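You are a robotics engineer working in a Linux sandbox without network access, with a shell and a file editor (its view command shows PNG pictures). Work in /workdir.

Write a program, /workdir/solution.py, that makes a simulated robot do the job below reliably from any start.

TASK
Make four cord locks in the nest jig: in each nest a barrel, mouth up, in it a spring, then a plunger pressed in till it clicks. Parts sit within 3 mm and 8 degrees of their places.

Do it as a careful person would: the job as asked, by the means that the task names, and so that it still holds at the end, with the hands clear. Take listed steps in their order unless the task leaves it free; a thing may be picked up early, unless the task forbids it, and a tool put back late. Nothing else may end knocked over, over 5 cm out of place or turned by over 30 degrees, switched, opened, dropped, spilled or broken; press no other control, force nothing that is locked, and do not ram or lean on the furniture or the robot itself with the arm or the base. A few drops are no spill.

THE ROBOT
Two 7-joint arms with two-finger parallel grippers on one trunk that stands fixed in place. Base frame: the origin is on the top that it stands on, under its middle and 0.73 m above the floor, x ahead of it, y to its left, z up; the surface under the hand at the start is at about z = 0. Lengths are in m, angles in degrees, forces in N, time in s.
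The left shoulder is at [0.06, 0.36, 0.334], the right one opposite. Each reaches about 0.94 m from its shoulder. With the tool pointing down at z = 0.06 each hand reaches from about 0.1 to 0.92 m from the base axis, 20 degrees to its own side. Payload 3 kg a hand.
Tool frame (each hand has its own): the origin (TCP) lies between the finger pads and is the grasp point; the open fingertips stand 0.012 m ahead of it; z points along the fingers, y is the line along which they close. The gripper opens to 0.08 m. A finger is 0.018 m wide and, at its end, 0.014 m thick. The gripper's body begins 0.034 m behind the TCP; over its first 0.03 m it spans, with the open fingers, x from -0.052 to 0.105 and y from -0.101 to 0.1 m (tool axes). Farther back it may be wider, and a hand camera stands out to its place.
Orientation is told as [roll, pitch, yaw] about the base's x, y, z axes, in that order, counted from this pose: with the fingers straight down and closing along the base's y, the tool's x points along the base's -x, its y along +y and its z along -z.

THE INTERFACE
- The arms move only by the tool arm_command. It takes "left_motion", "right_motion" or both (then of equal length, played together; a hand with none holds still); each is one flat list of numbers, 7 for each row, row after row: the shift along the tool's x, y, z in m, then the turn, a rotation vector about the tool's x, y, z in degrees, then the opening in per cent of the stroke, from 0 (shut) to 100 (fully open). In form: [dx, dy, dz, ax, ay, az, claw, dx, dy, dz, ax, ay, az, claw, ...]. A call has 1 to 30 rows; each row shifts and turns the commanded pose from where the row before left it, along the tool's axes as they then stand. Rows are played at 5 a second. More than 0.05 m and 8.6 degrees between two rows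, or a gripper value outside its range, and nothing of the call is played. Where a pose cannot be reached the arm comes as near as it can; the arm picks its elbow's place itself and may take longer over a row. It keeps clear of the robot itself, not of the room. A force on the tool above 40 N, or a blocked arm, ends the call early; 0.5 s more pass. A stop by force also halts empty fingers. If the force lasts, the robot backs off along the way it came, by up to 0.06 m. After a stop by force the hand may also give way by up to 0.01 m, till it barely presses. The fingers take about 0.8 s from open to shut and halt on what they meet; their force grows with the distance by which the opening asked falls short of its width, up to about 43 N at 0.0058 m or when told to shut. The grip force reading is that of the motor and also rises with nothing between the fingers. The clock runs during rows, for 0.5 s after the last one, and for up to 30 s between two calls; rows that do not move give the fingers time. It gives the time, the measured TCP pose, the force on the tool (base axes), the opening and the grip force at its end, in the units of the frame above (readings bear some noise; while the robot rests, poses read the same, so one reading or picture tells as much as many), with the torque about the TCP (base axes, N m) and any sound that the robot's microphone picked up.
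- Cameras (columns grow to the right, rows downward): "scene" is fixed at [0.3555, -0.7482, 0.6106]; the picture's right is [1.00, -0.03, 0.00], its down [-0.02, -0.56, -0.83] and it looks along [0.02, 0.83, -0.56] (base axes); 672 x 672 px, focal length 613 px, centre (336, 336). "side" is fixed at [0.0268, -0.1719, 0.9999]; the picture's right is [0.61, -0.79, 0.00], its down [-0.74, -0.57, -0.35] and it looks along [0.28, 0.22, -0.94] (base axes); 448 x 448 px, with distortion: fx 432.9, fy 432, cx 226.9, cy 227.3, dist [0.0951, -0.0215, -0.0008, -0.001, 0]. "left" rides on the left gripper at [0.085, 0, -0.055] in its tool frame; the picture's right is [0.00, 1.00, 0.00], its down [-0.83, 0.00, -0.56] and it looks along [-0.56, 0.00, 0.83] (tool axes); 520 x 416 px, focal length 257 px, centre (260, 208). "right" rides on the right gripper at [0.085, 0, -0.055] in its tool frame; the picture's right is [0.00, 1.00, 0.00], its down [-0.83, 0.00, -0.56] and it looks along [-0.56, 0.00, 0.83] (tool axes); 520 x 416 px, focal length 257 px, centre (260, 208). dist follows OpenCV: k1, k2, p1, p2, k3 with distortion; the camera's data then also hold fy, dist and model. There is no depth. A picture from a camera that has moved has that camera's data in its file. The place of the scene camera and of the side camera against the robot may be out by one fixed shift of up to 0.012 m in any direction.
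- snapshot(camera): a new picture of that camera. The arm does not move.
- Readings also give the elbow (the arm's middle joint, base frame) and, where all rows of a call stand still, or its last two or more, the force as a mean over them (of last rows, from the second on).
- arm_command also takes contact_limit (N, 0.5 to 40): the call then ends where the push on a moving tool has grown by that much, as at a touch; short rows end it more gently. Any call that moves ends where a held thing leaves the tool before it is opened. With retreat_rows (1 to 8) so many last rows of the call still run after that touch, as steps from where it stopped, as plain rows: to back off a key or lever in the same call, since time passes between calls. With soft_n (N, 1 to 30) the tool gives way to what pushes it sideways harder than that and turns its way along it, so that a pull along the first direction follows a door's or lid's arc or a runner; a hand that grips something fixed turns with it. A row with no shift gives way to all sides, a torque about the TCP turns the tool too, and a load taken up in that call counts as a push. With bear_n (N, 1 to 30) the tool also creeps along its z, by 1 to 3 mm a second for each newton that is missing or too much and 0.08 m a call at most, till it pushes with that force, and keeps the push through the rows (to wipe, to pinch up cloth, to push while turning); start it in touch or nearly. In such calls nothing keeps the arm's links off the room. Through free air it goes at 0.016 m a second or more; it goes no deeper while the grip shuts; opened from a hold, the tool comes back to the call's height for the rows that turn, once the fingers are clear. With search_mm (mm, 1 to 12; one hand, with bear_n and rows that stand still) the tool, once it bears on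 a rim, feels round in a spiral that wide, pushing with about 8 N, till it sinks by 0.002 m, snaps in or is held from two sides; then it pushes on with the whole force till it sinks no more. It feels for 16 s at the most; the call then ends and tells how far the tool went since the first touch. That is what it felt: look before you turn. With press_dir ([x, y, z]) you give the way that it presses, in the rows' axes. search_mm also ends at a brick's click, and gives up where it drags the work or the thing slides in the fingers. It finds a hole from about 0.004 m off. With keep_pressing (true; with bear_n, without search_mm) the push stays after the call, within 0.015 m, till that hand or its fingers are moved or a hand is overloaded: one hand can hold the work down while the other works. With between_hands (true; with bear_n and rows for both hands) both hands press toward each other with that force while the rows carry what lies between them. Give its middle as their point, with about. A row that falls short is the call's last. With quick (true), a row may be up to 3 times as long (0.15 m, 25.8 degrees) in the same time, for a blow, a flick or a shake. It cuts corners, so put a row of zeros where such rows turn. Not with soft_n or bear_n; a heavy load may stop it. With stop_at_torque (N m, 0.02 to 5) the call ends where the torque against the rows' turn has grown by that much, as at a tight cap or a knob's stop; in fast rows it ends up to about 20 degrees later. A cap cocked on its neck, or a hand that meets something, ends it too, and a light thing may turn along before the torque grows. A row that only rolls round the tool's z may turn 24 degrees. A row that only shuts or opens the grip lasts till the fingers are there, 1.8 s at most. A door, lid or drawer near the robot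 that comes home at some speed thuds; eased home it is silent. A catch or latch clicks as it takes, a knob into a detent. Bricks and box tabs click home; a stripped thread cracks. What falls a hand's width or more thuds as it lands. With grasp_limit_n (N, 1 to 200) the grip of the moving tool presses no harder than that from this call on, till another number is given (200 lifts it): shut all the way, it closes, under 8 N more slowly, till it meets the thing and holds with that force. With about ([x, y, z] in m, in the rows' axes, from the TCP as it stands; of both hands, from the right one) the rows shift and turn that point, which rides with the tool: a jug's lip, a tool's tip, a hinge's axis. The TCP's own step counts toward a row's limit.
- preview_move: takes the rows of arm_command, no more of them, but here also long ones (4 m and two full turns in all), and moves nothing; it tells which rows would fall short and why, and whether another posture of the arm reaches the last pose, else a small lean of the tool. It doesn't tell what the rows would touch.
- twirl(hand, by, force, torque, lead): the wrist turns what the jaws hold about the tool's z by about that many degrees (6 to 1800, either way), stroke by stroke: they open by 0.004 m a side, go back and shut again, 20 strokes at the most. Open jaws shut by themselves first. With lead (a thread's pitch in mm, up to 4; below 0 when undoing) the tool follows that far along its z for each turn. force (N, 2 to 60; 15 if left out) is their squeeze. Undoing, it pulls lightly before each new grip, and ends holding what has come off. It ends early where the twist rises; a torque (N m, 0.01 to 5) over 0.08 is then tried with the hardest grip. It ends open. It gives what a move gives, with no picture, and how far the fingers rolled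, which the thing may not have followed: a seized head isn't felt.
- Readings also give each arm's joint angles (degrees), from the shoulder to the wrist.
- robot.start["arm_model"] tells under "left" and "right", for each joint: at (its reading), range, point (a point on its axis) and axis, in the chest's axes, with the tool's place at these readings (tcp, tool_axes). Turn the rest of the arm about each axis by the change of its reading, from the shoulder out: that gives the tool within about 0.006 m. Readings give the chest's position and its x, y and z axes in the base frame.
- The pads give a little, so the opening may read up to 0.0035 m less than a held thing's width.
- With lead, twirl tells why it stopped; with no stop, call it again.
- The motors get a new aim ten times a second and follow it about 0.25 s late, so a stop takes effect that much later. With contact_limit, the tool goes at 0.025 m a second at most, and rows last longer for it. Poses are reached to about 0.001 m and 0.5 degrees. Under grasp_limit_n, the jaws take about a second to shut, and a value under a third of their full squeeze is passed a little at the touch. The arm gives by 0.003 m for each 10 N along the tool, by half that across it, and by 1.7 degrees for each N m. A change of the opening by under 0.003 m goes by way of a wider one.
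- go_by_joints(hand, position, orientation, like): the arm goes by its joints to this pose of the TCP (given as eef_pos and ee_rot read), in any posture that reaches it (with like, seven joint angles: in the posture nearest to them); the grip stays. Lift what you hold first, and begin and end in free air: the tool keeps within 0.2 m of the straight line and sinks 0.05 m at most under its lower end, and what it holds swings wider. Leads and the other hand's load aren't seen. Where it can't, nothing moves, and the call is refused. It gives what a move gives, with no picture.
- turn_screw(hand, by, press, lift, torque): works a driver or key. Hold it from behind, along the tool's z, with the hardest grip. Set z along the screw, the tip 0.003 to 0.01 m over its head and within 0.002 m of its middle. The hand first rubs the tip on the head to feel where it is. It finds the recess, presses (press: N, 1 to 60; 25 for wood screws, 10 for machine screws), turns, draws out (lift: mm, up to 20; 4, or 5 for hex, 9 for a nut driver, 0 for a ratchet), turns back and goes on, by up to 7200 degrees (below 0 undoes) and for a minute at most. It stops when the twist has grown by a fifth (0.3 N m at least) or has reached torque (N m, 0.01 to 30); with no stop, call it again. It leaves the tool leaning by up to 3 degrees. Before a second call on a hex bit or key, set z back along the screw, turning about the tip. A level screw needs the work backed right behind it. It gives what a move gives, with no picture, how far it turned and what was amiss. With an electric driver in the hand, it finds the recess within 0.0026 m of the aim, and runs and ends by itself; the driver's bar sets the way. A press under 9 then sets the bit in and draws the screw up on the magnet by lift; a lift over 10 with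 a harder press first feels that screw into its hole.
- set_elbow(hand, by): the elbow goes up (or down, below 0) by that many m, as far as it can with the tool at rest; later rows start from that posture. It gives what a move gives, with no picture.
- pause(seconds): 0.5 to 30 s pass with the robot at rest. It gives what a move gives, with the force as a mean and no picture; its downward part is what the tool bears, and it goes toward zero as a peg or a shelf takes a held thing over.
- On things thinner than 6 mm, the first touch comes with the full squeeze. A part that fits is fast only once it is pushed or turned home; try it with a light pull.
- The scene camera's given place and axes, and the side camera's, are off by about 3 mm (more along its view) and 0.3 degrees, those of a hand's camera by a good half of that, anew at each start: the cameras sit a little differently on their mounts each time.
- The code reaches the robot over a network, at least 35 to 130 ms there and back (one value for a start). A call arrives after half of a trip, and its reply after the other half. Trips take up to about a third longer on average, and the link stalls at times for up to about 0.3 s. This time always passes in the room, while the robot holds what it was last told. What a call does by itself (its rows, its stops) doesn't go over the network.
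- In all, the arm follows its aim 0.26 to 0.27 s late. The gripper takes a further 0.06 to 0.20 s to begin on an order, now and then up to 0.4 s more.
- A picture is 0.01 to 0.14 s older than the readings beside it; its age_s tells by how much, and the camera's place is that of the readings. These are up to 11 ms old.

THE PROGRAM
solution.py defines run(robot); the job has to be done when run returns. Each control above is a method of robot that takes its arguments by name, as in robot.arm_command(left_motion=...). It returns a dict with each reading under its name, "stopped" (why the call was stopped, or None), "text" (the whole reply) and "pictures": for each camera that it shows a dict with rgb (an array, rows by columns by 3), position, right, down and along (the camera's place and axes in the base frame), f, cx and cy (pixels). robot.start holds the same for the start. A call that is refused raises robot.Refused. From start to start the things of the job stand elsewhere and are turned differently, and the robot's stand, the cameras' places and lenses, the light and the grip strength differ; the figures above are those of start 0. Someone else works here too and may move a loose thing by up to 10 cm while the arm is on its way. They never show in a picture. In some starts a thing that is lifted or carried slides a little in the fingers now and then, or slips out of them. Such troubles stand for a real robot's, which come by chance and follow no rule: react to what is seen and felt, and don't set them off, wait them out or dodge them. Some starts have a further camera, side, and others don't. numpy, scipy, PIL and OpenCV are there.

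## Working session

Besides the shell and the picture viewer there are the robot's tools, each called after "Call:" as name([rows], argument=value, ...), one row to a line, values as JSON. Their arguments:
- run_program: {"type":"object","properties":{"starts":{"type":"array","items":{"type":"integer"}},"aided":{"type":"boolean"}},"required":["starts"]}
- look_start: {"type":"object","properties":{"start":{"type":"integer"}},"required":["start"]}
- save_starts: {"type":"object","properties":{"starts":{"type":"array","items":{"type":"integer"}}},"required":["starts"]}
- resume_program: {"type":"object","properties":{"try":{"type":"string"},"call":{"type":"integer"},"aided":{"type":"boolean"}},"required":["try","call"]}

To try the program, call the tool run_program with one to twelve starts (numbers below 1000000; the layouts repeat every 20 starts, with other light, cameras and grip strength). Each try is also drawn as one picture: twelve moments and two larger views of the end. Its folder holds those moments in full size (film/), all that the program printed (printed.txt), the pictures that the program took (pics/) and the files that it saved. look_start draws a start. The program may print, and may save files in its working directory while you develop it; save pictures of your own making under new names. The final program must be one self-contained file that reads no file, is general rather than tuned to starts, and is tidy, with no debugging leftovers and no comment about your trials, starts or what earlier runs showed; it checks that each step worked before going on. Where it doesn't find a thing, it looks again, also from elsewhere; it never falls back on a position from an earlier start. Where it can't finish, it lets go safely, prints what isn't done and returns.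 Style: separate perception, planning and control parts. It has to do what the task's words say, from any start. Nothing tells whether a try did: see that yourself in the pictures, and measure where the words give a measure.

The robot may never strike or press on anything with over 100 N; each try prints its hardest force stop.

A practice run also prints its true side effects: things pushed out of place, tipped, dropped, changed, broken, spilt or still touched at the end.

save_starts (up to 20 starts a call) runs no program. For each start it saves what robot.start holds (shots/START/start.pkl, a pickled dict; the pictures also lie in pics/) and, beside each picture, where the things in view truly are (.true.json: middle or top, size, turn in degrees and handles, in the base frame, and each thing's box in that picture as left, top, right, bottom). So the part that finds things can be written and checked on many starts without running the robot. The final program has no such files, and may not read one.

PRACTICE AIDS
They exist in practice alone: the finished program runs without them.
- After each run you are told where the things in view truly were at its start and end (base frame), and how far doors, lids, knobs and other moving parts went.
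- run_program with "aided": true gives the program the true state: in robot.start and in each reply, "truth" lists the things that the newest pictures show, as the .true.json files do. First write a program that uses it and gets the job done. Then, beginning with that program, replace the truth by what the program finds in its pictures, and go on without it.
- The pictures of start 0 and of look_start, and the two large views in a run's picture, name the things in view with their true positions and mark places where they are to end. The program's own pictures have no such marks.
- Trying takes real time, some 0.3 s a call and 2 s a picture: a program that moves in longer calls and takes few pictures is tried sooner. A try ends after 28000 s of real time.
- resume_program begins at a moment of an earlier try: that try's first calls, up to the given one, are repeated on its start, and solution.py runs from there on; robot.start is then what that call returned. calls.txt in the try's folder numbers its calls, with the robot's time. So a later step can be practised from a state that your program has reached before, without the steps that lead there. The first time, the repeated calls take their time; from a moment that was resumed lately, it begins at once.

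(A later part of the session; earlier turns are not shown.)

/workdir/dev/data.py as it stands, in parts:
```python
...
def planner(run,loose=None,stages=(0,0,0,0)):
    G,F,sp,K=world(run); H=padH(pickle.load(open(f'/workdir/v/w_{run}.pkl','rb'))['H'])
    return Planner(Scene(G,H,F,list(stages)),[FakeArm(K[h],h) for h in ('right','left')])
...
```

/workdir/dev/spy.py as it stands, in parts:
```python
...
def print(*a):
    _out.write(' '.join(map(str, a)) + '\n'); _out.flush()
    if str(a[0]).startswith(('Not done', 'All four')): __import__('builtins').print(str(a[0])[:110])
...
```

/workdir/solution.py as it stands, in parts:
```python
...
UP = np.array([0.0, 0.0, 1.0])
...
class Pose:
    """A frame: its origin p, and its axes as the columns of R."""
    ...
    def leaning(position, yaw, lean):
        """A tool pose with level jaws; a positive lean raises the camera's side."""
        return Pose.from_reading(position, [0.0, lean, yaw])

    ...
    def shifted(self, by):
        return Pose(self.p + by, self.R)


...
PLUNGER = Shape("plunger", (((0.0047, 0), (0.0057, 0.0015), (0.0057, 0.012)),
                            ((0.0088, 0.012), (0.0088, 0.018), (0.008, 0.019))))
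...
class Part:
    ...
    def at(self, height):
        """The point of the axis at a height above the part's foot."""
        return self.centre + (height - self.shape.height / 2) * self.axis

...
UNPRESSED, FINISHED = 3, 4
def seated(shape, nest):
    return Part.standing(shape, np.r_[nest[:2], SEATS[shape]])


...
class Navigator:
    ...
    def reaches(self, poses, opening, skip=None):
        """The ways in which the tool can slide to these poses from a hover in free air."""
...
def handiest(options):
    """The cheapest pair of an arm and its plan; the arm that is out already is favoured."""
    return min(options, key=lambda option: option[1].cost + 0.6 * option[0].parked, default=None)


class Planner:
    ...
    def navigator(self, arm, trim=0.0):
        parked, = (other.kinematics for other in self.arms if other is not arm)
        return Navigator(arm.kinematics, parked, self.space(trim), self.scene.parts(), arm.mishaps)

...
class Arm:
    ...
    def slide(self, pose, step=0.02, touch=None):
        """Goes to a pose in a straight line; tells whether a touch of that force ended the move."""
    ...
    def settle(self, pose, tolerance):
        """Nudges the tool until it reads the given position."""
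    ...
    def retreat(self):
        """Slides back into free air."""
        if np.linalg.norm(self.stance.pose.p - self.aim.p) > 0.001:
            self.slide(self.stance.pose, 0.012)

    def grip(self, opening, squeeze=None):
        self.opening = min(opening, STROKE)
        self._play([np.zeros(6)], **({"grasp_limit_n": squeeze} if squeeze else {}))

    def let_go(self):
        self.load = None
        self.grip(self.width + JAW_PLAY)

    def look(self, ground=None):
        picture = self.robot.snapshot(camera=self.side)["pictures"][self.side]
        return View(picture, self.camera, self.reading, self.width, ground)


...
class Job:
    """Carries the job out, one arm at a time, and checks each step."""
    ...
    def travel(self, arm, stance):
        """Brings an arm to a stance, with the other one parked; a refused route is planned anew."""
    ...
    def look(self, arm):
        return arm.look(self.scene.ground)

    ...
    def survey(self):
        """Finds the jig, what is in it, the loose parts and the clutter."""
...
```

View /workdir/v/a.png

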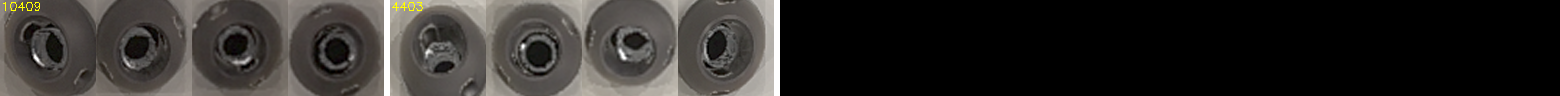

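Call:
run_program(starts=[13412,24413,35414,46415,57416,68417,79418,80419,91422,102424,213429,324436])

```text
start 13412: the program ran to its end; ended at 591 s after 411 calls; force stops 0; side effects: none; picture: runs/025_start13412/film.png
truly, at the start (base frame, m): big ball barrel middle [0.207, -0.01, 0.012], turned -142.0 degrees; short steel spring middle [0.367, -0.096, 0.003], turned -60.0 degrees; big ball barrel middle [0.244, 0.15, 0.016], turned 173.0 degrees; short steel spring middle [0.115, -0.166, 0.003], turned -97.0 degrees; big ball barrel middle [0.428, -0.036, 0.012], turned -17.0 degrees; short steel spring middle [0.41, 0.059, 0.003], turned 50.0 degrees; big ball barrel middle [0.317, 0.319, 0.012], turned -166.0 degrees; short steel spring middle [0.432, 0.002, 0.003], turned -171.0 degrees; big plunger middle [0.225, -0.095, 0.01], turned -176.0 degrees; big plunger middle [0.376, -0.045, 0.01], turned 39.0 degrees; big plunger middle [0.061, -0.211, 0.01], turned 94.0 degrees; big plunger middle [0.491, -0.24, 0.01], turned -92.0 degrees; set of cord locks leaflet middle [0.576, 0.036, 0.133], turned -86.0 degrees; short steel spring coils middle [0.41, 0.059, 0.01], slid to 0.0 (shut 0.0, open 0.007); spacer sleeve middle [0.375, -0.34, 0.038], turned 90.0 degrees; short steel spring coils middle [0.432, 0.002, 0.01], slid to 0.0 (shut 0.0, open 0.007)
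truly, at the end (base frame, m): big ball barrel middle [0.305, -0.068, 0.02], turned -141.0 degrees; big ball barrel middle [0.304, 0.067, 0.02], turned 140.0 degrees; short steel spring middle [0.305, 0.067, 0.014], turned -155.0 degrees; big ball barrel middle [0.305, -0.023, 0.02], turned 27.0 degrees; short steel spring middle [0.305, 0.021, 0.014], turned 93.0 degrees; big ball barrel middle [0.305, 0.022, 0.02], turned -158.0 degrees; big plunger middle [0.305, -0.023, 0.033], turned -161.0 degrees; big plunger middle [0.305, -0.068, 0.033], turned 11.0 degrees; big plunger middle [0.304, 0.067, 0.033], turned 106.0 degrees; big plunger middle [0.305, 0.022, 0.033], turned 48.0 degrees; palm press leaflet middle [0.554, -0.54, 0.133], turned -90.0 degrees; spacer sleeve middle [0.375, -0.4, 0.038], turned 90.0 degrees; spacer sleeve middle [0.375, -0.34, 0.038], turned 90.0 degrees; steel ram middle [0.38, -0.755, 0.057], turned 90.0 degrees; black thumb nut middle [0.315, -0.395, 0.008], turned 90.0 degrees; funnel and spout holder middle [0.335, 0.69, 0.009], turned -90.0 degrees
truly, parts that move: short steel spring coils slides from 0 (shut) to 7 (open) mm: 0 at the start, 0 to 0.5 on the way, 0.3 at the end
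Setback: the barrel is not where it was seen.
All four cord locks are made.

start 24413: the program ran to its end; ended at 521 s after 349 calls; force stops 0; side effects: none; picture: runs/025_start24413/film.png
truly, at the start (base frame, m): big ball barrel middle [0.234, 0.299, 0.012], turned -120.0 degrees; big ball barrel middle [0.217, 0.115, 0.012], turned -93.0 degrees; big ball barrel middle [0.177, 0.267, 0.012], turned -22.0 degrees; short steel spring middle [0.437, -0.07, 0.003], turned 69.0 degrees; big ball barrel middle [0.217, -0.003, 0.012], turned 167.0 degrees; big plunger middle [0.327, -0.327, 0.01], turned 32.0 degrees; big plunger middle [0.172, 0.027, 0.01], turned 121.0 degrees; big plunger middle [0.387, -0.279, 0.01], turned -160.0 degrees; big plunger middle [0.391, 0.076, 0.01], turned 3.0 degrees; set of cord locks leaflet middle [0.579, 0.062, 0.133], turned -88.0 degrees; short steel spring coils middle [0.437, -0.07, 0.01], slid to 0.0 (shut 0.0, open 0.007); red barrel tray middle [0.315, 0.195, 0.006], turned -90.0 degrees; spring and plunger holder middle [0.33, -0.195, 0.006], turned -90.0 degrees; spacer sleeve middle [0.375, -0.34, 0.038], turned 90.0 degrees; funnel and spout holder middle [0.335, 0.69, 0.009], turned -90.0 degrees
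truly, at the end (base frame, m): big ball barrel middle [0.305, 0.023, 0.02], turned -68.0 degrees; short steel spring middle [0.305, 0.068, 0.014], turned 78.0 degrees; big ball barrel middle [0.305, -0.022, 0.02], turned -78.0 degrees; big ball barrel middle [0.305, 0.067, 0.02], turned 79.0 degrees; short steel spring middle [0.305, -0.066, 0.014], turned 40.0 degrees; big ball barrel middle [0.305, -0.067, 0.02], turned 166.0 degrees; short steel spring middle [0.306, 0.023, 0.014], turned -180.0 degrees; big plunger middle [0.305, 0.023, 0.033], turned 2.0 degrees; big plunger middle [0.305, -0.022, 0.033], turned 166.0 degrees; big plunger middle [0.305, 0.067, 0.033], turned -25.0 degrees; big plunger middle [0.305, -0.067, 0.033], turned -27.0 degrees; palm press leaflet middle [0.554, -0.54, 0.133], turned -90.0 degrees; spacer sleeve middle [0.375, -0.4, 0.038], turned 90.0 degrees; spacer sleeve middle [0.375, -0.34, 0.038], turned 90.0 degrees; steel ram middle [0.38, -0.755, 0.057], turned 90.0 degrees; black thumb nut middle [0.315, -0.395, 0.008], turned 90.0 degrees
truly, parts that move: short steel spring coils slides from 0 (shut) to 7 (open) mm: 0 at the start, 0 to 0.5 on the way, 0.3 at the end
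All four cord locks are made.

start 35414: the program ran to its end; ended at 665 s after 403 calls; force stops 0; side effects: none; picture: runs/025_start35414/film.png
truly, at the start (base frame, m): big ball barrel middle [0.37, 0.024, 0.012], turned 57.0 degrees; big ball barrel middle [0.279, 0.134, 0.016], turned -56.0 degrees; short steel spring middle [0.087, 0.05, 0.003], turned 69.0 degrees; big ball barrel middle [0.193, -0.122, 0.012], turned 18.0 degrees; short steel spring middle [0.185, 0.01, 0.003], turned 58.0 degrees; big ball barrel middle [0.342, -0.073, 0.012], turned 140.0 degrees; short steel spring middle [0.322, 0.066, 0.003], turned -26.0 degrees; big plunger middle [0.274, -0.343, 0.01], turned -64.0 degrees; big plunger middle [0.365, -0.152, 0.01], turned -64.0 degrees; big plunger middle [0.06, -0.072, 0.01], turned -10.0 degrees; big plunger middle [0.416, -0.231, 0.01], turned -166.0 degrees; set of cord locks leaflet middle [0.517, -0.1, 0.133], turned -86.0 degrees; spacer sleeve middle [0.325, -0.39, 0.038], turned 90.0 degrees; palm press leaflet middle [0.504, -0.59, 0.133], turned -90.0 degrees; spacer sleeve middle [0.325, -0.45, 0.038], turned 90.0 degrees; spring and plunger holder middle [0.28, -0.245, 0.006], turned -90.0 degrees
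truly, at the end (base frame, m): big ball barrel middle [0.255, -0.027, 0.02], turned 117.0 degrees; short steel spring middle [0.255, -0.027, 0.014], turned 53.0 degrees; big ball barrel middle [0.255, 0.017, 0.02], turned -41.0 degrees; big ball barrel middle [0.256, -0.072, 0.02], turned 63.0 degrees; big ball barrel middle [0.256, -0.117, 0.02], turned 168.0 degrees; short steel spring middle [0.255, 0.019, 0.014], turned -41.0 degrees; big plunger middle [0.255, -0.027, 0.033], turned -79.0 degrees; big plunger middle [0.256, -0.072, 0.033], turned -139.0 degrees; big plunger middle [0.255, 0.017, 0.033], turned 65.0 degrees; big plunger middle [0.256, -0.117, 0.033], turned 89.0 degrees; palm press leaflet middle [0.504, -0.59, 0.133], turned -90.0 degrees; spacer sleeve middle [0.325, -0.45, 0.038], turned 90.0 degrees; spacer sleeve middle [0.325, -0.39, 0.038], turned 90.0 degrees; black thumb nut middle [0.265, -0.445, 0.008], turned 90.0 degrees; funnel and spout holder middle [0.285, 0.64, 0.009], turned -90.0 degrees; brass nest die middle [0.205, -0.455, 0.01], turned 90.0 degrees
truly, parts that move: short steel spring coils slides from 0 (shut) to 7 (open) mm: 0 at the start, 0 to 0.5 on the way, 0.3 at the end
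All four cord locks are made.

start 46415: the program ran to its end; ended at 878 s after 557 calls; force stops 0; side effects: none; picture: runs/025_start46415/film.png
truly, at the start (base frame, m): big ball barrel middle [0.419, 0.253, 0.012], turned 26.0 degrees; short steel spring middle [0.4, 0.072, 0.003], turned -111.0 degrees; big ball barrel middle [0.16, -0.162, 0.012], turned 137.0 degrees; short steel spring middle [0.231, 0.033, 0.003], turned 83.0 degrees; big ball barrel middle [0.164, 0.257, 0.012], turned -42.0 degrees; short steel spring middle [0.187, -0.094, 0.003], turned 154.0 degrees; big ball barrel middle [0.373, 0.005, 0.012], turned 40.0 degrees; short steel spring middle [0.358, -0.266, 0.003], turned 89.0 degrees; big plunger middle [0.383, -0.067, 0.01], turned -28.0 degrees; big plunger middle [0.197, -0.239, 0.01], turned 133.0 degrees; big plunger middle [0.288, -0.281, 0.01], turned -107.0 degrees; big plunger middle [0.137, -0.026, 0.01], turned 155.0 degrees; set of cord locks leaflet middle [0.557, -0.031, 0.133], turned -86.0 degrees; spacer sleeve middle [0.375, -0.34, 0.038], turned 90.0 degrees; short steel spring coils middle [0.358, -0.266, 0.01], slid to 0.0 (shut 0.0, open 0.007); spring and plunger holder middle [0.33, -0.195, 0.006], turned -90.0 degrees
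truly, at the end (base frame, m): big ball barrel middle [0.305, 0.068, 0.02], turned -43.0 degrees; big ball barrel middle [0.306, -0.022, 0.02], turned 170.0 degrees; big ball barrel middle [0.305, 0.023, 0.02], turned 75.0 degrees; big ball barrel middle [0.305, -0.067, 0.02], turned 39.0 degrees; big plunger middle [0.305, -0.067, 0.033], turned -42.0 degrees; big plunger middle [0.305, 0.023, 0.033], turned 102.0 degrees; big plunger middle [0.306, -0.022, 0.033], turned -152.0 degrees; big plunger middle [0.305, 0.068, 0.033], turned 110.0 degrees; palm press leaflet middle [0.554, -0.54, 0.133], turned -90.0 degrees; spacer sleeve middle [0.375, -0.4, 0.038], turned 90.0 degrees; spacer sleeve middle [0.375, -0.34, 0.038], turned 90.0 degrees; steel ram middle [0.38, -0.755, 0.057], turned 90.0 degrees; black thumb nut middle [0.315, -0.395, 0.008], turned 90.0 degrees; funnel and spout holder middle [0.335, 0.69, 0.009], turned -90.0 degrees; green press bridge middle [0.315, -0.68, 0.012], turned 0.0 degrees; brass nest die middle [0.255, -0.405, 0.01], turned 90.0 degrees
truly, parts that move: short steel spring coils slides from 0 (shut) to 7 (open) mm: 0 at the start, 0 to 0.5 on the way, 0.3 at the end
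Setback: the barrel slipped out of the fingers.
Setback: the fingers did not close on the barrel.
All four cord locks are made.

start 57416: the program ran to its end; ended at 693 s after 428 calls; force stops 0; side effects: none; picture: runs/025_start57416/film.png
truly, at the start (base frame, m): big ball barrel middle [0.383, -0.074, 0.012], turned -133.0 degrees; short steel spring middle [0.191, -0.02, 0.003], turned -18.0 degrees; big ball barrel middle [0.182, -0.207, 0.012], turned -172.0 degrees; short steel spring middle [0.483, -0.336, 0.003], turned -176.0 degrees; big ball barrel middle [0.347, 0.084, 0.016], turned 149.0 degrees; short steel spring middle [0.47, -0.398, 0.003], turned -52.0 degrees; big ball barrel middle [0.249, -0.179, 0.012], turned -48.0 degrees; big plunger middle [0.391, -0.201, 0.01], turned -11.0 degrees; big plunger middle [0.262, -0.058, 0.01], turned -107.0 degrees; big plunger middle [0.395, -0.12, 0.01], turned -69.0 degrees; big plunger middle [0.201, -0.067, 0.01], turned 97.0 degrees; set of cord locks leaflet middle [0.544, -0.1, 0.133], turned -90.0 degrees; spacer sleeve middle [0.375, -0.5, 0.038], turned 90.0 degrees; palm press leaflet middle [0.554, -0.64, 0.133], turned -90.0 degrees; spacer sleeve middle [0.375, -0.44, 0.038], turned 90.0 degrees; short steel spring coils middle [0.382, -0.031, 0.01], slid to 0.0 (shut 0.0, open 0.007)
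truly, at the end (base frame, m): big ball barrel middle [0.305, -0.167, 0.02], turned 121.0 degrees; big ball barrel middle [0.306, -0.078, 0.02], turned -168.0 degrees; big ball barrel middle [0.305, -0.032, 0.02], turned 118.0 degrees; big ball barrel middle [0.305, -0.122, 0.02], turned -1.0 degrees; big plunger middle [0.305, -0.032, 0.033], turned 48.0 degrees; big plunger middle [0.305, -0.167, 0.033], turned -152.0 degrees; big plunger middle [0.305, -0.122, 0.033], turned -129.0 degrees; big plunger middle [0.306, -0.078, 0.033], turned 112.0 degrees; spacer sleeve middle [0.375, -0.5, 0.038], turned 90.0 degrees; palm press leaflet middle [0.554, -0.64, 0.133], turned -90.0 degrees; spacer sleeve middle [0.375, -0.44, 0.038], turned 90.0 degrees; yellow inlet funnel middle [0.335, 0.66, 0.031], turned 90.0 degrees; funnel and spout holder middle [0.335, 0.59, 0.009], turned -90.0 degrees; black thumb nut middle [0.315, -0.495, 0.008], turned 90.0 degrees; black thumb nut middle [0.27, -0.44, 0.008], turned 90.0 degrees; white drum cover middle [0.22, 0.605, 0.012], turned -90.0 degrees
truly, parts that move: short steel spring coils slides from 0 (shut) to 7 (open) mm: 0 at the start, 0 to 0.5 on the way, 0.3 at the end
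Setback: the fingers did not close on the plunger.
All four cord locks are made.

start 68417: the program ran to its end; ended at 657 s after 384 calls; force stops 0; side effects: none; picture: runs/025_start68417/film.png
truly, at the start (base frame, m): big ball barrel middle [0.353, 0.224, 0.012], turned 160.0 degrees; short steel spring middle [0.15, -0.177, 0.003], turned -136.0 degrees; big ball barrel middle [0.074, -0.068, 0.012], turned 19.0 degrees; short steel spring middle [0.335, -0.426, 0.003], turned -27.0 degrees; big ball barrel middle [0.141, -0.101, 0.012], turned 46.0 degrees; short steel spring middle [0.352, -0.212, 0.003], turned 4.0 degrees; big ball barrel middle [0.205, -0.114, 0.012], turned 38.0 degrees; short steel spring middle [0.407, -0.147, 0.003], turned 172.0 degrees; big plunger middle [0.24, 0.013, 0.01], turned -47.0 degrees; big plunger middle [0.492, -0.323, 0.01], turned -125.0 degrees; big plunger middle [0.309, -0.031, 0.019], turned -60.0 degrees; big plunger middle [0.383, -0.393, 0.01], turned 108.0 degrees; set of cord locks leaflet middle [0.557, -0.067, 0.133], turned -97.0 degrees; short steel spring coils middle [0.407, -0.147, 0.01], slid to 0.0 (shut 0.0, open 0.007); palm press leaflet middle [0.554, -0.64, 0.133], turned -90.0 degrees; spacer sleeve middle [0.375, -0.5, 0.038], turned 90.0 degrees
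truly, at the end (base frame, m): big ball barrel middle [0.305, -0.077, 0.02], turned 26.0 degrees; short steel spring middle [0.305, -0.032, 0.014], turned -138.0 degrees; big ball barrel middle [0.305, -0.032, 0.02], turned 69.0 degrees; short steel spring middle [0.305, -0.077, 0.014], turned -132.0 degrees; big ball barrel middle [0.306, -0.123, 0.02], turned 116.0 degrees; big ball barrel middle [0.305, -0.167, 0.02], turned 24.0 degrees; big plunger middle [0.306, -0.123, 0.033], turned -47.0 degrees; big plunger middle [0.305, -0.077, 0.033], turned 45.0 degrees; big plunger middle [0.305, -0.167, 0.033], turned 29.0 degrees; big plunger middle [0.305, -0.032, 0.033], turned 79.0 degrees; spacer sleeve middle [0.375, -0.5, 0.038], turned 90.0 degrees; palm press leaflet middle [0.554, -0.64, 0.133], turned -90.0 degrees; spacer sleeve middle [0.375, -0.44, 0.038], turned 90.0 degrees; yellow inlet funnel middle [0.335, 0.66, 0.031], turned 90.0 degrees; black thumb nut middle [0.315, -0.495, 0.008], turned 90.0 degrees; funnel and spout holder middle [0.335, 0.59, 0.009], turned -90.0 degrees
truly, parts that move: short steel spring coils slides from 0 (shut) to 7 (open) mm: 0 at the start, 0 to 0.5 on the way, 0.3 at the end
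All four cord locks are made.

start 79418: the program ran to its end; ended at 600 s after 390 calls; force stops 0; side effects: none; picture: runs/025_start79418/film.png
truly, at the start (base frame, m): big ball barrel middle [0.153, -0.018, 0.012], turned -4.0 degrees; short steel spring middle [0.234, -0.009, 0.003], turned 112.0 degrees; big ball barrel middle [0.085, -0.006, 0.012], turned 57.0 degrees; big ball barrel middle [0.399, -0.011, 0.012], turned 124.0 degrees; short steel spring middle [0.441, 0.101, 0.003], turned -102.0 degrees; big ball barrel middle [0.206, -0.062, 0.012], turned -142.0 degrees; short steel spring middle [0.433, -0.375, 0.003], turned -14.0 degrees; big plunger middle [0.223, -0.089, 0.009], turned 167.0 degrees; big plunger middle [0.417, -0.175, 0.01], turned 74.0 degrees; big plunger middle [0.384, -0.069, 0.01], turned -151.0 degrees; big plunger middle [0.204, -0.347, 0.01], turned 141.0 degrees; palm press leaflet middle [0.554, -0.59, 0.133], turned -90.0 degrees; set of cord locks leaflet middle [0.581, -0.101, 0.133], turned -97.0 degrees; spacer sleeve middle [0.375, -0.45, 0.038], turned 90.0 degrees; spacer sleeve middle [0.375, -0.39, 0.038], turned 90.0 degrees; short steel spring coils middle [0.433, -0.375, 0.01], slid to 0.0 (shut 0.0, open 0.007)
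truly, at the end (base frame, m): big ball barrel middle [0.305, -0.028, 0.02], turned 30.0 degrees; big ball barrel middle [0.306, 0.017, 0.02], turned 102.0 degrees; big ball barrel middle [0.305, -0.118, 0.02], turned 109.0 degrees; big ball barrel middle [0.305, -0.073, 0.02], turned -159.0 degrees; short steel spring middle [0.305, 0.017, 0.014], turned 42.0 degrees; big plunger middle [0.305, -0.028, 0.033], turned 165.0 degrees; big plunger middle [0.305, -0.073, 0.033], turned 119.0 degrees; big plunger middle [0.305, -0.118, 0.033], turned 180.0 degrees; big plunger middle [0.306, 0.017, 0.033], turned 155.0 degrees; palm press leaflet middle [0.554, -0.59, 0.133], turned -90.0 degrees; spacer sleeve middle [0.375, -0.45, 0.038], turned 90.0 degrees; spacer sleeve middle [0.375, -0.39, 0.038], turned 90.0 degrees; black thumb nut middle [0.315, -0.445, 0.008], turned 90.0 degrees; brass nest die middle [0.255, -0.455, 0.01], turned 90.0 degrees; black thumb nut middle [0.27, -0.39, 0.008], turned 90.0 degrees; steel ram middle [0.38, -0.805, 0.057], turned 90.0 degrees
truly, parts that move: short steel spring coils slides from 0 (shut) to 7 (open) mm: 0 at the start, 0 to 0.5 on the way, 0.3 at the end
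All four cord locks are made.

start 80419: the program ran to its end; ended at 558 s after 369 calls; force stops 0; side effects: none; picture: runs/025_start80419/film.png
truly, at the start (base frame, m): big ball barrel middle [0.205, -0.027, 0.012], turned -136.0 degrees; short steel spring middle [0.414, -0.051, 0.003], turned -8.0 degrees; big ball barrel middle [0.164, -0.108, 0.012], turned 49.0 degrees; big ball barrel middle [0.155, 0.004, 0.012], turned 5.0 degrees; short steel spring middle [0.405, 0.12, 0.003], turned 32.0 degrees; big ball barrel middle [0.164, 0.105, 0.012], turned -162.0 degrees; short steel spring middle [0.367, 0.038, 0.003], turned -145.0 degrees; big plunger middle [0.084, -0.215, 0.01], turned -73.0 degrees; big plunger middle [0.245, -0.079, 0.01], turned 46.0 degrees; big plunger middle [0.37, -0.085, 0.01], turned 137.0 degrees; big plunger middle [0.321, -0.314, 0.01], turned 35.0 degrees; set of cord locks leaflet middle [0.579, -0.039, 0.133], turned -78.0 degrees; spacer sleeve middle [0.375, -0.34, 0.038], turned 90.0 degrees; spacer sleeve middle [0.375, -0.4, 0.038], turned 90.0 degrees; palm press leaflet middle [0.554, -0.54, 0.133], turned -90.0 degrees; short steel spring coils middle [0.405, 0.12, 0.01], slid to 0.0 (shut 0.0, open 0.007)
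truly, at the end (base frame, m): big ball barrel middle [0.305, -0.068, 0.02], turned -142.0 degrees; big ball barrel middle [0.306, -0.022, 0.02], turned 27.0 degrees; big ball barrel middle [0.305, 0.067, 0.02], turned 68.0 degrees; big ball barrel middle [0.304, 0.022, 0.02], turned -116.0 degrees; big plunger middle [0.305, 0.067, 0.033], turned -147.0 degrees; big plunger middle [0.306, -0.022, 0.033], turned 91.0 degrees; big plunger middle [0.305, -0.068, 0.033], turned 107.0 degrees; big plunger middle [0.304, 0.022, 0.033], turned 5.0 degrees; palm press leaflet middle [0.554, -0.54, 0.133], turned -90.0 degrees; spacer sleeve middle [0.375, -0.4, 0.038], turned 90.0 degrees; spacer sleeve middle [0.375, -0.34, 0.038], turned 90.0 degrees; steel ram middle [0.38, -0.755, 0.057], turned 90.0 degrees; black thumb nut middle [0.315, -0.395, 0.008], turned 90.0 degrees; green press bridge middle [0.315, -0.68, 0.012], turned 0.0 degrees; brass nest die middle [0.255, -0.405, 0.01], turned 90.0 degrees; ram holder middle [0.38, -0.755, 0.019], turned -90.0 degrees
truly, parts that move: short steel spring coils slides from 0 (shut) to 7 (open) mm: 0 at the start, 0 to 0.5 on the way, 0.3 at the end
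Setback: the plunger has slid in the fingers.
All four cord locks are made.

start 91422: the program ran to its end; ended at 557 s after 367 calls; force stops 0; side effects: none; picture: runs/025_start91422/film.png
truly, at the start (base frame, m): big ball barrel middle [0.405, -0.028, 0.012], turned -136.0 degrees; big ball barrel middle [0.176, 0.15, 0.012], turned 128.0 degrees; short steel spring middle [0.22, -0.236, 0.003], turned 152.0 degrees; big ball barrel middle [0.235, 0.052, 0.012], turned -145.0 degrees; short steel spring middle [0.188, 0.041, 0.003], turned 91.0 degrees; big ball barrel middle [0.412, 0.101, 0.012], turned -135.0 degrees; short steel spring middle [0.254, -0.068, 0.003], turned -120.0 degrees; big plunger middle [0.407, 0.042, 0.01], turned 105.0 degrees; big plunger middle [0.555, -0.163, 0.01], turned 9.0 degrees; big plunger middle [0.168, -0.126, 0.01], turned -172.0 degrees; big plunger middle [0.424, -0.241, 0.01], turned 48.0 degrees; set of cord locks leaflet middle [0.547, 0.102, 0.133], turned -89.0 degrees; spacer sleeve middle [0.375, -0.29, 0.038], turned 90.0 degrees; spacer sleeve middle [0.375, -0.35, 0.038], turned 90.0 degrees; palm press leaflet middle [0.554, -0.49, 0.133], turned -90.0 degrees; spring and plunger holder middle [0.33, -0.145, 0.006], turned -90.0 degrees
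truly, at the end (base frame, m): big ball barrel middle [0.306, 0.072, 0.02], turned -80.0 degrees; big ball barrel middle [0.305, 0.117, 0.02], turned 98.0 degrees; big ball barrel middle [0.306, -0.017, 0.02], turned 168.0 degrees; big ball barrel middle [0.305, 0.027, 0.02], turned -74.0 degrees; big plunger middle [0.306, -0.017, 0.033], turned 60.0 degrees; big plunger middle [0.305, 0.117, 0.033], turned 55.0 degrees; big plunger middle [0.305, 0.027, 0.033], turned -127.0 degrees; big plunger middle [0.306, 0.072, 0.033], turned 108.0 degrees; palm press leaflet middle [0.554, -0.49, 0.133], turned -90.0 degrees; steel ram middle [0.38, -0.705, 0.057], turned 90.0 degrees; spacer sleeve middle [0.375, -0.35, 0.038], turned 90.0 degrees; green press bridge middle [0.315, -0.63, 0.012], turned 0.0 degrees; ram holder middle [0.38, -0.705, 0.019], turned -90.0 degrees; spacer sleeve middle [0.375, -0.29, 0.038], turned 90.0 degrees; black thumb nut middle [0.315, -0.345, 0.008], turned 90.0 degrees; brass nest die middle [0.255, -0.355, 0.01], turned 90.0 degrees
truly, parts that move: short steel spring coils slides from 0 (shut) to 7 (open) mm: 0 at the start, 0 to 0.5 on the way, 0.3 at the end
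All four cord locks are made.

start 102424: the program ran to its end; ended at 631 s after 385 calls; force stops 0; side effects: none; picture: runs/025_start102424/film.png
truly, at the start (base frame, m): big ball barrel middle [0.239, 0.103, 0.016], turned 159.0 degrees; big ball barrel middle [0.43, 0.127, 0.012], turned -91.0 degrees; big ball barrel middle [0.086, 0.046, 0.012], turned -16.0 degrees; big ball barrel middle [0.062, 0.125, 0.012], turned -25.0 degrees; big plunger middle [0.126, -0.154, 0.01], turned 59.0 degrees; big plunger middle [0.191, -0.049, 0.01], turned -63.0 degrees; big plunger middle [0.303, -0.107, 0.01], turned -82.0 degrees; big plunger middle [0.098, -0.087, 0.01], turned -168.0 degrees; set of cord locks leaflet middle [0.501, -0.12, 0.133], turned -86.0 degrees; spacer sleeve middle [0.325, -0.39, 0.038], turned 90.0 degrees; spring and plunger holder middle [0.28, -0.245, 0.006], turned -90.0 degrees
truly, at the end (base frame, m): big ball barrel middle [0.255, 0.017, 0.02], turned 176.0 degrees; big ball barrel middle [0.255, -0.118, 0.02], turned -134.0 degrees; big ball barrel middle [0.255, -0.073, 0.02], turned 34.0 degrees; big ball barrel middle [0.255, -0.027, 0.02], turned 2.0 degrees; big plunger middle [0.255, 0.017, 0.033], turned -15.0 degrees; big plunger middle [0.255, -0.118, 0.033], turned -19.0 degrees; big plunger middle [0.255, -0.073, 0.033], turned -126.0 degrees; big plunger middle [0.255, -0.027, 0.033], turned 163.0 degrees; palm press leaflet middle [0.504, -0.59, 0.133], turned -90.0 degrees; spacer sleeve middle [0.325, -0.45, 0.038], turned 90.0 degrees; spacer sleeve middle [0.325, -0.39, 0.038], turned 90.0 degrees; black thumb nut middle [0.265, -0.445, 0.008], turned 90.0 degrees; funnel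 and spout holder middle [0.285, 0.64, 0.009], turned -90.0 degrees; brass nest die middle [0.205, -0.455, 0.01], turned 90.0 degrees; steel ram middle [0.33, -0.805, 0.057], turned 90.0 degrees; black thumb nut middle [0.22, -0.39, 0.008], turned 90.0 degrees
truly, parts that move: short steel spring coils slides from 0 (shut) to 7 (open) mm: 0 at the start, 0 to 0.5 on the way, 0.3 at the end
All four cord locks are made.

start 213429: the program ran to its end; ended at 554 s after 345 calls; force stops 0; side effects: none; picture: runs/025_start213429/film.png
truly, at the start (base frame, m): big ball barrel middle [0.073, 0.16, 0.012], turned 63.0 degrees; big ball barrel middle [0.364, 0.054, 0.012], turned -106.0 degrees; big ball barrel middle [0.309, 0.305, 0.012], turned 31.0 degrees; big ball barrel middle [0.152, 0.044, 0.012], turned -71.0 degrees; big plunger middle [0.323, -0.009, 0.01], turned 29.0 degrees; big plunger middle [0.185, -0.037, 0.01], turned -58.0 degrees; big plunger middle [0.113, -0.124, 0.01], turned 40.0 degrees; big plunger middle [0.268, -0.295, 0.01], turned -96.0 degrees; set of cord locks leaflet middle [0.533, -0.011, 0.133], turned -88.0 degrees; red barrel tray middle [0.265, 0.195, 0.006], turned -90.0 degrees
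truly, at the end (base frame, m): big ball barrel middle [0.255, 0.068, 0.02], turned 124.0 degrees; big ball barrel middle [0.255, -0.068, 0.02], turned -106.0 degrees; big ball barrel middle [0.255, -0.022, 0.02], turned 49.0 degrees; big ball barrel middle [0.255, 0.023, 0.02], turned -36.0 degrees; big plunger middle [0.255, -0.068, 0.033], turned 74.0 degrees; big plunger middle [0.255, -0.022, 0.033], turned -102.0 degrees; big plunger middle [0.255, 0.068, 0.033], turned -5.0 degrees; big plunger middle [0.255, 0.023, 0.033], turned -125.0 degrees; palm press leaflet middle [0.504, -0.54, 0.133], turned -90.0 degrees; spacer sleeve middle [0.325, -0.4, 0.038], turned 90.0 degrees; spacer sleeve middle [0.325, -0.34, 0.038], turned 90.0 degrees; steel ram middle [0.33, -0.755, 0.057], turned 90.0 degrees; black thumb nut middle [0.265, -0.395, 0.008], turned 90.0 degrees; funnel and spout holder middle [0.285, 0.69, 0.009], turned -90.0 degrees; green press bridge middle [0.265, -0.68, 0.012], turned 0.0 degrees; ram holder middle [0.33, -0.755, 0.019], turned -90.0 degrees
truly, parts that move: short steel spring coils slides from 0 (shut) to 7 (open) mm: 0 at the start, 0 to 0.5 on the way, -0 at the end
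All four cord locks are made.

start 324436: the program ran to its end; ended at 705 s after 429 calls; force stops 0; side effects: none; picture: runs/025_start324436/film.png
truly, at the start (base frame, m): big ball barrel middle [0.383, -0.074, 0.012], turned -133.0 degrees; short steel spring middle [0.191, -0.02, 0.003], turned -18.0 degrees; big ball barrel middle [0.182, -0.207, 0.012], turned -172.0 degrees; short steel spring middle [0.483, -0.336, 0.003], turned -176.0 degrees; big ball barrel middle [0.347, 0.084, 0.016], turned 149.0 degrees; short steel spring middle [0.47, -0.398, 0.003], turned -52.0 degrees; big ball barrel middle [0.249, -0.179, 0.012], turned -48.0 degrees; short steel spring middle [0.382, -0.031, 0.003], turned -82.0 degrees; big plunger middle [0.391, -0.201, 0.01], turned -11.0 degrees; big plunger middle [0.262, -0.058, 0.01], turned -107.0 degrees; big plunger middle [0.395, -0.12, 0.01], turned -69.0 degrees; big plunger middle [0.201, -0.067, 0.01], turned 97.0 degrees; spacer sleeve middle [0.375, -0.5, 0.038], turned 90.0 degrees; spacer sleeve middle [0.375, -0.44, 0.038], turned 90.0 degrees; palm press leaflet middle [0.554, -0.64, 0.133], turned -90.0 degrees; set of cord locks leaflet middle [0.544, -0.1, 0.133], turned -90.0 degrees
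truly, at the end (base frame, m): big ball barrel middle [0.305, -0.167, 0.02], turned 123.0 degrees; big ball barrel middle [0.305, -0.077, 0.02], turned -172.0 degrees; short steel spring middle [0.304, -0.032, 0.014], turned -80.0 degrees; big ball barrel middle [0.305, -0.033, 0.02], turned 69.0 degrees; short steel spring middle [0.305, -0.167, 0.014], turned -95.0 degrees; big ball barrel middle [0.305, -0.123, 0.02], turned -3.0 degrees; big plunger middle [0.305, -0.077, 0.033], turned 49.0 degrees; big plunger middle [0.305, -0.167, 0.033], turned -152.0 degrees; big plunger middle [0.305, -0.123, 0.033], turned -129.0 degrees; big plunger middle [0.305, -0.033, 0.033], turned 142.0 degrees; spacer sleeve middle [0.375, -0.5, 0.038], turned 90.0 degrees; palm press leaflet middle [0.554, -0.64, 0.133], turned -90.0 degrees; spacer sleeve middle [0.375, -0.44, 0.038], turned 90.0 degrees; yellow inlet funnel middle [0.335, 0.66, 0.031], turned 90.0 degrees; black thumb nut middle [0.315, -0.495, 0.008], turned 90.0 degrees; funnel and spout holder middle [0.335, 0.59, 0.009], turned -90.0 degrees
truly, parts that move: short steel spring coils slides from 0 (shut) to 7 (open) mm: 0 at the start, 0 to 0.5 on the way, 0.3 at the end
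Setback: the fingers did not close on the plunger.
All four cord locks are made.
```

```bash
cd /workdir; tail -12 runs/022_start309/calls.txt | tr '\n' ';'; echo; tail -12 runs/025_start213429/calls.txt | tr '\n' ';'; echo; cat src/30_arm.py; grep -n "def fingertip_press" -A14 src/24_task.py; grep -n "def viewpoints" -A30 src/2*.py
```

```text
345 531.0 s snapshot;346 532.6 s go_by_joints;347 532.7 s snapshot;348 534.9 s go_by_joints;349 535.0 s snapshot;350 536.4 s go_by_joints;351 536.5 s snapshot;352 538.1 s go_by_joints;353 538.2 s snapshot;354 539.8 s go_by_joints;355 539.9 s snapshot;356 543.2 s go_by_joints;
334 541.6 s snapshot;335 543.2 s go_by_joints;336 543.3 s snapshot;337 545.6 s go_by_joints;338 545.7 s snapshot;339 547.0 s go_by_joints;340 547.2 s snapshot;341 549.0 s go_by_joints;342 549.2 s snapshot;343 550.9 s go_by_joints;344 551.0 s snapshot;345 554.3 s go_by_joints;


# ======================================================================================
# Control
# ======================================================================================

class Setback(Exception):
    """A step did not work out; it is tried again in another way."""


class Surprise(Setback):
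    """Things are not as they were last seen; the job goes on after a new survey."""


class Refusal(Setback):
    """A move could not be begun; the arm stands as it stood."""


class Slip(Surprise):
    """A part fell out of the fingers."""


class Arm:
    """One arm with its gripper and camera: sends the commands and keeps the readings.

    aim is the commanded pose, trail lists the stances taken in free air, and load is the part
    held, in the tool's frame.
    """

    def __init__(self, robot, side):
        self.robot, self.side = robot, side
        chest = Pose(np.array(robot.start["chest position"]), np.array(robot.start["chest axes"]).T)
        self.kinematics = Kinematics(robot.start["arm_model"][side], chest)
        self.camera = Camera()
        self.trail, self.mishaps = [], Mishaps()
        self.load, self.parked, self.heard_click = None, False, False
        self._read(robot.start)
        self._stay()
        self.opening = min(self.width, STROKE)

    @property
    def pose(self):
        return self.reading.shifted(self.camera.error[0])

    @property
    def stance(self):
        return self.trail[-1]

    def _read(self, reply):
        side = self.side
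        self.reading = Pose.from_reading(reply[f"{side}_eef_pos"], reply[f"{side}_ee_rot"])
        self.posture = np.radians(reply[f"{side}_joint angles"])
        self.width = reply[f"{side}_gripper_width"]
        self.heard_click |= bool(re.search(r"^heard.*(snap|click)", reply["text"], re.MULTILINE))

    def _stay(self):
        self.aim = self.pose
        self.trail.append(Stance(self.pose, self.posture))

    def _send(self, control, **arguments):
        try:
            reply = control(**arguments)
        except self.robot.Refused as refusal:
            raise Refusal(f"a move was refused ({refusal})") from None
        self._read(reply)
        return reply

    def _play(self, rows, **options):
        motion = [float(x) for row in rows for x in (*row, 100 * self.opening / STROKE)]
        return self._send(self.robot.arm_command, **{f"{self.side}_motion": motion}, **options)

    def _check(self, reply, touched=False):
        load, stop = self.load, reply["stopped"] or ""
        if load and (self.width < 1.1 * load.shape.radius or "left the tool" in stop):
            self.let_go()
            raise Slip(f"the {load.shape.name} slipped out of the fingers")
        if stop and not touched:
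            raise Surprise(f"a move ended early ({stop})")
        if "out of reach" in reply["text"]:
            raise Setback("a pose was out of reach")

    @contextmanager
    def attempt(self, pose):
        """Lays the blame for a setback on a pose, so that the next plan avoids it."""
        try:
            yield
        except Setback as setback:
            if not isinstance(setback, Slip):
                self.mishaps.poses.append(pose)
            raise

    def swing(self, stance):
        """Goes to a stance by the joints."""
        swing = self.stance.posture, stance.posture
        try:
            reply = self._send(self.robot.go_by_joints, hand=self.side,
                               position=(stance.pose.p - self.camera.error[0]).tolist(),
                               orientation=stance.pose.roll_pitch_yaw().tolist(),
                               like=np.degrees(stance.posture).tolist())
        except Refusal:
            self.mishaps.swings.append(swing)
            raise
        self.parked = False
        if reply["stopped"]:
            self.mishaps.swings.append(swing)
            self._stay()
        else:
            self.aim = stance.pose
            self.trail.append(stance)
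        self._check(reply)

    def slide(self, pose, step=0.02, touch=None):
        """Goes to a pose in a straight line; tells whether a touch of that force ended the move."""
        start, shift = self.aim, pose.p - self.aim.p
        turn = Rotation.from_matrix(start.R.T @ pose.R).as_rotvec()
        count = max(np.linalg.norm(shift) / step, np.degrees(np.linalg.norm(turn)) / 8)
        count = int(np.clip(np.ceil(count), 1, 30))
        axes = [start.R @ Rotation.from_rotvec(turn * i / count).as_matrix() for i in range(count)]
        rows = [[*(shift @ R / count), *np.degrees(turn / count)] for R in axes]
        reply = self._play(rows, **({"contact_limit": touch} if touch else {}))
        if touched := "as much as was asked" in (reply["stopped"] or ""):
            done = (self.pose.p - start.p) @ shift / max(shift @ shift, 1e-12)
            self.aim = Pose(start.p + np.clip(done, 0, 1) * shift, pose.R)
        else:
            self.aim = self.pose if reply["stopped"] or "out of reach" in reply["text"] else pose
        self._check(reply, touched)
        return touched

    def settle(self, pose, tolerance):
        """Nudges the tool until it reads the given position."""
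        for _ in range(6):
            miss = pose.p - self.pose.p
            if np.linalg.norm(miss) > 0.008:
                raise Setback("the hand did not get where it should")
            if np.linalg.norm(miss) < tolerance:
                break
            self.slide(self.aim.shifted(0.75 * miss))

    def retreat(self):
        """Slides back into free air."""
        if np.linalg.norm(self.stance.pose.p - self.aim.p) > 0.001:
            self.slide(self.stance.pose, 0.012)

    def grip(self, opening, squeeze=None):
        self.opening = min(opening, STROKE)
        self._play([np.zeros(6)], **({"grasp_limit_n": squeeze} if squeeze else {}))

    def let_go(self):
        self.load = None
        self.grip(self.width + JAW_PLAY)

    def look(self, ground=None):
        picture = self.robot.snapshot(camera=self.side)["pictures"][self.side]
        return View(picture, self.camera, self.reading, self.width, ground)
100:    def fingertip_press(self, nest):
101-        """An arm and its reach to just over a plunger's cap, with shut fingers."""
102-        spot = seated(PLUNGER, self.scene.nests[nest]).at(PLUNGER.height + FINGER_TIP + 0.005)
103-        poses = [Pose.leaning(spot, yaw, 0) for yaw in range(0, 360, 15)]
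104-        return handiest([(arm, reach) for arm in self.arms
105-                         for reach in self.navigator(arm).reaches(poses, 0.0)])
src/22_plan.py:199:    def viewpoints(self, spot, posture, count, slant, taken=(), distances=VIEW_DISTANCES):
src/22_plan.py-200-        """Reaches from which the camera sees a spot from different sides, at about that slant."""
src/22_plan.py-201-        options = []
src/22_plan.py-202-        for distance, lean in sorted(itertools.product(distances, (20, 0, -20)),
src/22_plan.py-203-                                     key=lambda option: view_cost(*option, slant)):
src/22_plan.py-204-            aimed_at = HAND_CAMERA.outward(distance * UP)
src/22_plan.py-205-            poses = [Pose.leaning(spot, yaw, lean) for yaw in range(0, 360, 20)]
src/22_plan.py-206-            poses = [pose.shifted(-pose.R @ aimed_at) for pose in poses]
src/22_plan.py-207-            poses = [pose for pose in poses if self.sees(pose.outward(HAND_CAMERA.p), spot)]
src/22_plan.py-208-            options += [replace(reach, cost=reach.cost + view_cost(distance, lean, slant))
src/22_plan.py-209-                        for reach in self.reaches(poses, 0.04)]
src/22_plan.py-210-            chosen = spread_out(options, spot, posture, count, taken)
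src/22_plan.py-211-            if len(chosen) == count:
src/22_plan.py-212-                break
src/22_plan.py-213-        return chosen
src/22_plan.py-214-
src/22_plan.py-215-    def sees(self, eye, spot):
src/22_plan.py-216-        return self.space.gaps(np.linspace(eye, spot + 0.02 * unit(eye - spot), 30)).min() > 0.004
src/22_plan.py-217-
src/22_plan.py-218-
src/22_plan.py-219-def view_cost(distance, lean, slant):
src/22_plan.py-220-    return 15 * (distance - VIEW_DISTANCES[0]) + abs(HAND_CAMERA_SLANT - lean - slant) / 30
src/22_plan.py-221-
src/22_plan.py-222-
src/22_plan.py-223-def spread_out(options, spot, posture, count, taken):
src/22_plan.py-224-    """The cheapest viewpoints, count at most, at bearings apart from each other and those taken."""
src/22_plan.py-225-    def is_new(reach):
src/22_plan.py-226-        bearing = unit((reach.pose.outward(HAND_CAMERA.p) - spot)[:2])
src/22_plan.py-227-        return all(angle_between(bearing, unit((eye - spot)[:2])) > 55 for eye in eyes)
src/22_plan.py-228-
src/22_plan.py-229-    chosen, eyes = [], list(taken)
--
src/24_task.py:54:    def viewpoints(self, arms, spot, count, slant, taken, distances):
src/24_task.py-55-        """The arm that sees a spot best, with its viewpoints."""
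src/24_task.py-56-        eyes = [view.eye.p for view in taken]
src/24_task.py-57-        options = {arm: self.navigator(arm).viewpoints(
src/24_task.py-58-            spot, arm.posture, count, slant, eyes, distances) for arm in arms}
src/24_task.py-59-        best = min(arms, key=lambda arm: sum(r.cost - 20 for r in options[arm]) + arm.parked)
src/24_task.py-60-        return best, options[best]
src/24_task.py-61-
src/24_task.py-62-    def with_headings(self, goal, part):
src/24_task.py-63-        """Finds the headings along which a hand can lean enough over a goal to stand a part up."""
src/24_task.py-64-        poses = [Pose.leaning(goal.spot + 0.017 * UP, yaw, 50) for yaw in range(0, 360, 15)]
src/24_task.py-65-        return replace(goal, headings=frozenset(
src/24_task.py-66-            round(reach.pose.roll_pitch_yaw()[2]) % 360
src/24_task.py-67-            for arm in self.arms for reach in self.navigator(arm).reaches(poses, 0.035, part)))
src/24_task.py-68-
src/24_task.py-69-    def transfer(self, part, nest):
src/24_task.py-70-        """An arm and its plan to bring a part into a nest, or else a step nearer to that.
src/24_task.py-71-
src/24_task.py-72-        A part that doesn't stand upright is turned and put on the bench first; so is one that can
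src/24_task.py-73-        only be taken in a way in which it can't be fitted. With no nest, the bench is the aim.
src/24_task.py-74-        """
src/24_task.py-75-        bench = bench_goals(self.space(0.0), self.scene.parts(but=part), part.centre, 3)
src/24_task.py-76-        bench = [self.with_headings(goal, part) if part.tilt else goal for goal in bench]
src/24_task.py-77-        if nest is not None and part.tilt == 0:
src/24_task.py-78-            aim = [nest_goal(self.scene, nest, part.shape)], [0]
src/24_task.py-79-        else:
src/24_task.py-80-            aim = bench, STANDING_TILTS if part.tilt < 115 else LYING_TILTS
src/24_task.py-81-        for trim, (goals, tilts) in itertools.product(TRIMS, (aim, (bench, [part.tilt]))):
src/24_task.py-82-            options = [(arm, plan) for arm in self.arms if (plan := plan_transfer(
src/24_task.py-83-                self.navigator(arm, trim), arm.posture, part, goals, tilts, fine=trim > 0))]
src/24_task.py-84-            if options:
```

```bash
cd /workdir && cat > dev/pull.py <<'E'


def run(robot):
    job = Job(robot); job.stages[:] = [FINISHED] * 4
    seen = {}
    snap = robot.snapshot
    class R:
        def __getattr__(s, n): return getattr(robot, n)
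        def snapshot(s, **k):
            r = snap(**k); R.last = r.get("truth") or []
            for t in R.last:
                if any(w in t["name"] for w in ("ball barrel", "big plunger", "steel spring")):
                    seen[(round(t["centre"][1] / .045 + .5), t["name"])] = t
            return r
    for arm in job.arms:
        arm.robot = R(); arm.parked = True
    job.survey()
    for k in sorted(seen):
        t = seen[k]; print(k, t["centre"], {a: b for a, b in t.items() if a not in ("name", "centre", "box", "size", "yaw", "turn")} if "coils" in t["name"] else "")
    for nest in job.scene.nests:
        spot = seated(PLUNGER, nest).at(PLUNGER.height + 0.006)
        poses = [Pose.leaning(spot, yaw, 0) for yaw in range(0, 360, 15)]
        arm, reach = handiest([(a, r) for a in job.arms for r in job.planner.navigator(a).reaches(poses, 0.03)])
        arm.grip(0.03); job.travel(arm, reach.hover); arm.heard_click = False
        arm.slide(reach.pose, 0.01, touch=5); arm.settle(reach.pose, 0.001); arm.grip(0, 20)
        arm.slide(arm.aim.shifted(0.006 * UP), 0.002); arm.look()
        print("pulled", [(t["name"], t["centre"][2]) for t in R.last if abs(t["centre"][1] - nest[1]) < .01 and abs(t["centre"][0] - nest[0]) < .01], "click", arm.heard_click)
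        arm.slide(arm.aim.shifted(-0.005 * UP), 0.002); arm.let_go(); arm.retreat()
E
cat src/*.py dev/pull.py > solution.py
```

```text
(no output)
```

Call:
resume_program(try="025_start213429", call=345, aided=true)

```text
start 213429: the program ran to its end; ended at 702 s after 95 calls; force stops 0; side effects: none; picture: runs/026_start213429/film.png
truly, at the start (base frame, m): big ball barrel middle [0.073, 0.16, 0.012], turned 63.0 degrees; big ball barrel middle [0.364, 0.054, 0.012], turned -106.0 degrees; big ball barrel middle [0.309, 0.305, 0.012], turned 31.0 degrees; big ball barrel middle [0.152, 0.044, 0.012], turned -71.0 degrees; big plunger middle [0.323, -0.009, 0.01], turned 29.0 degrees; big plunger middle [0.185, -0.037, 0.01], turned -58.0 degrees; big plunger middle [0.113, -0.124, 0.01], turned 40.0 degrees; big plunger middle [0.268, -0.295, 0.01], turned -96.0 degrees; set of cord locks leaflet middle [0.533, -0.011, 0.133], turned -88.0 degrees; red barrel tray middle [0.265, 0.195, 0.006], turned -90.0 degrees
truly, at the end (base frame, m): big ball barrel middle [0.255, 0.068, 0.02], turned 125.0 degrees; big ball barrel middle [0.255, -0.068, 0.02], turned -105.0 degrees; big ball barrel middle [0.255, -0.022, 0.02], turned 50.0 degrees; big ball barrel middle [0.255, 0.022, 0.02], turned -36.0 degrees; big plunger middle [0.255, -0.068, 0.033], turned 75.0 degrees; big plunger middle [0.255, -0.022, 0.033], turned -102.0 degrees; big plunger middle [0.255, 0.068, 0.033], turned -4.0 degrees; big plunger middle [0.255, 0.022, 0.033], turned -126.0 degrees; red barrel tray middle [0.265, 0.195, 0.006], turned -90.0 degrees; spring and plunger holder middle [0.28, -0.195, 0.006], turned -90.0 degrees; set of cord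 locks leaflet middle [0.533, -0.011, 0.133], turned -88.0 degrees; funnel and spout holder middle [0.285, 0.69, 0.009], turned -90.0 degrees; spacer sleeve middle [0.325, -0.34, 0.038], turned 90.0 degrees; black thumb nut middle [0.22, -0.34, 0.008], turned 90.0 degrees; yellow inlet funnel middle [0.285, 0.76, 0.031], turned 90.0 degrees
(-1, 'big ball barrel') [0.255, -0.068, 0.02] 
(-1, 'big plunger') [0.255, -0.068, 0.033] 
(0, 'big ball barrel') [0.255, -0.022, 0.02] 
(0, 'big plunger') [0.255, -0.022, 0.033] 
(1, 'big ball barrel') [0.255, 0.023, 0.02] 
(1, 'big plunger') [0.255, 0.023, 0.033] 
(2, 'big ball barrel') [0.255, 0.068, 0.02] 
(2, 'big plunger') [0.255, 0.068, 0.033] 
pulled [('big ball barrel', 0.026), ('big plunger', 0.039)] click False
pulled [('big ball barrel', 0.026), ('big plunger', 0.039)] click False
pulled [('big ball barrel', 0.026), ('big plunger', 0.039)] click False
pulled [('big ball barrel', 0.026), ('big plunger', 0.039)] click False
```

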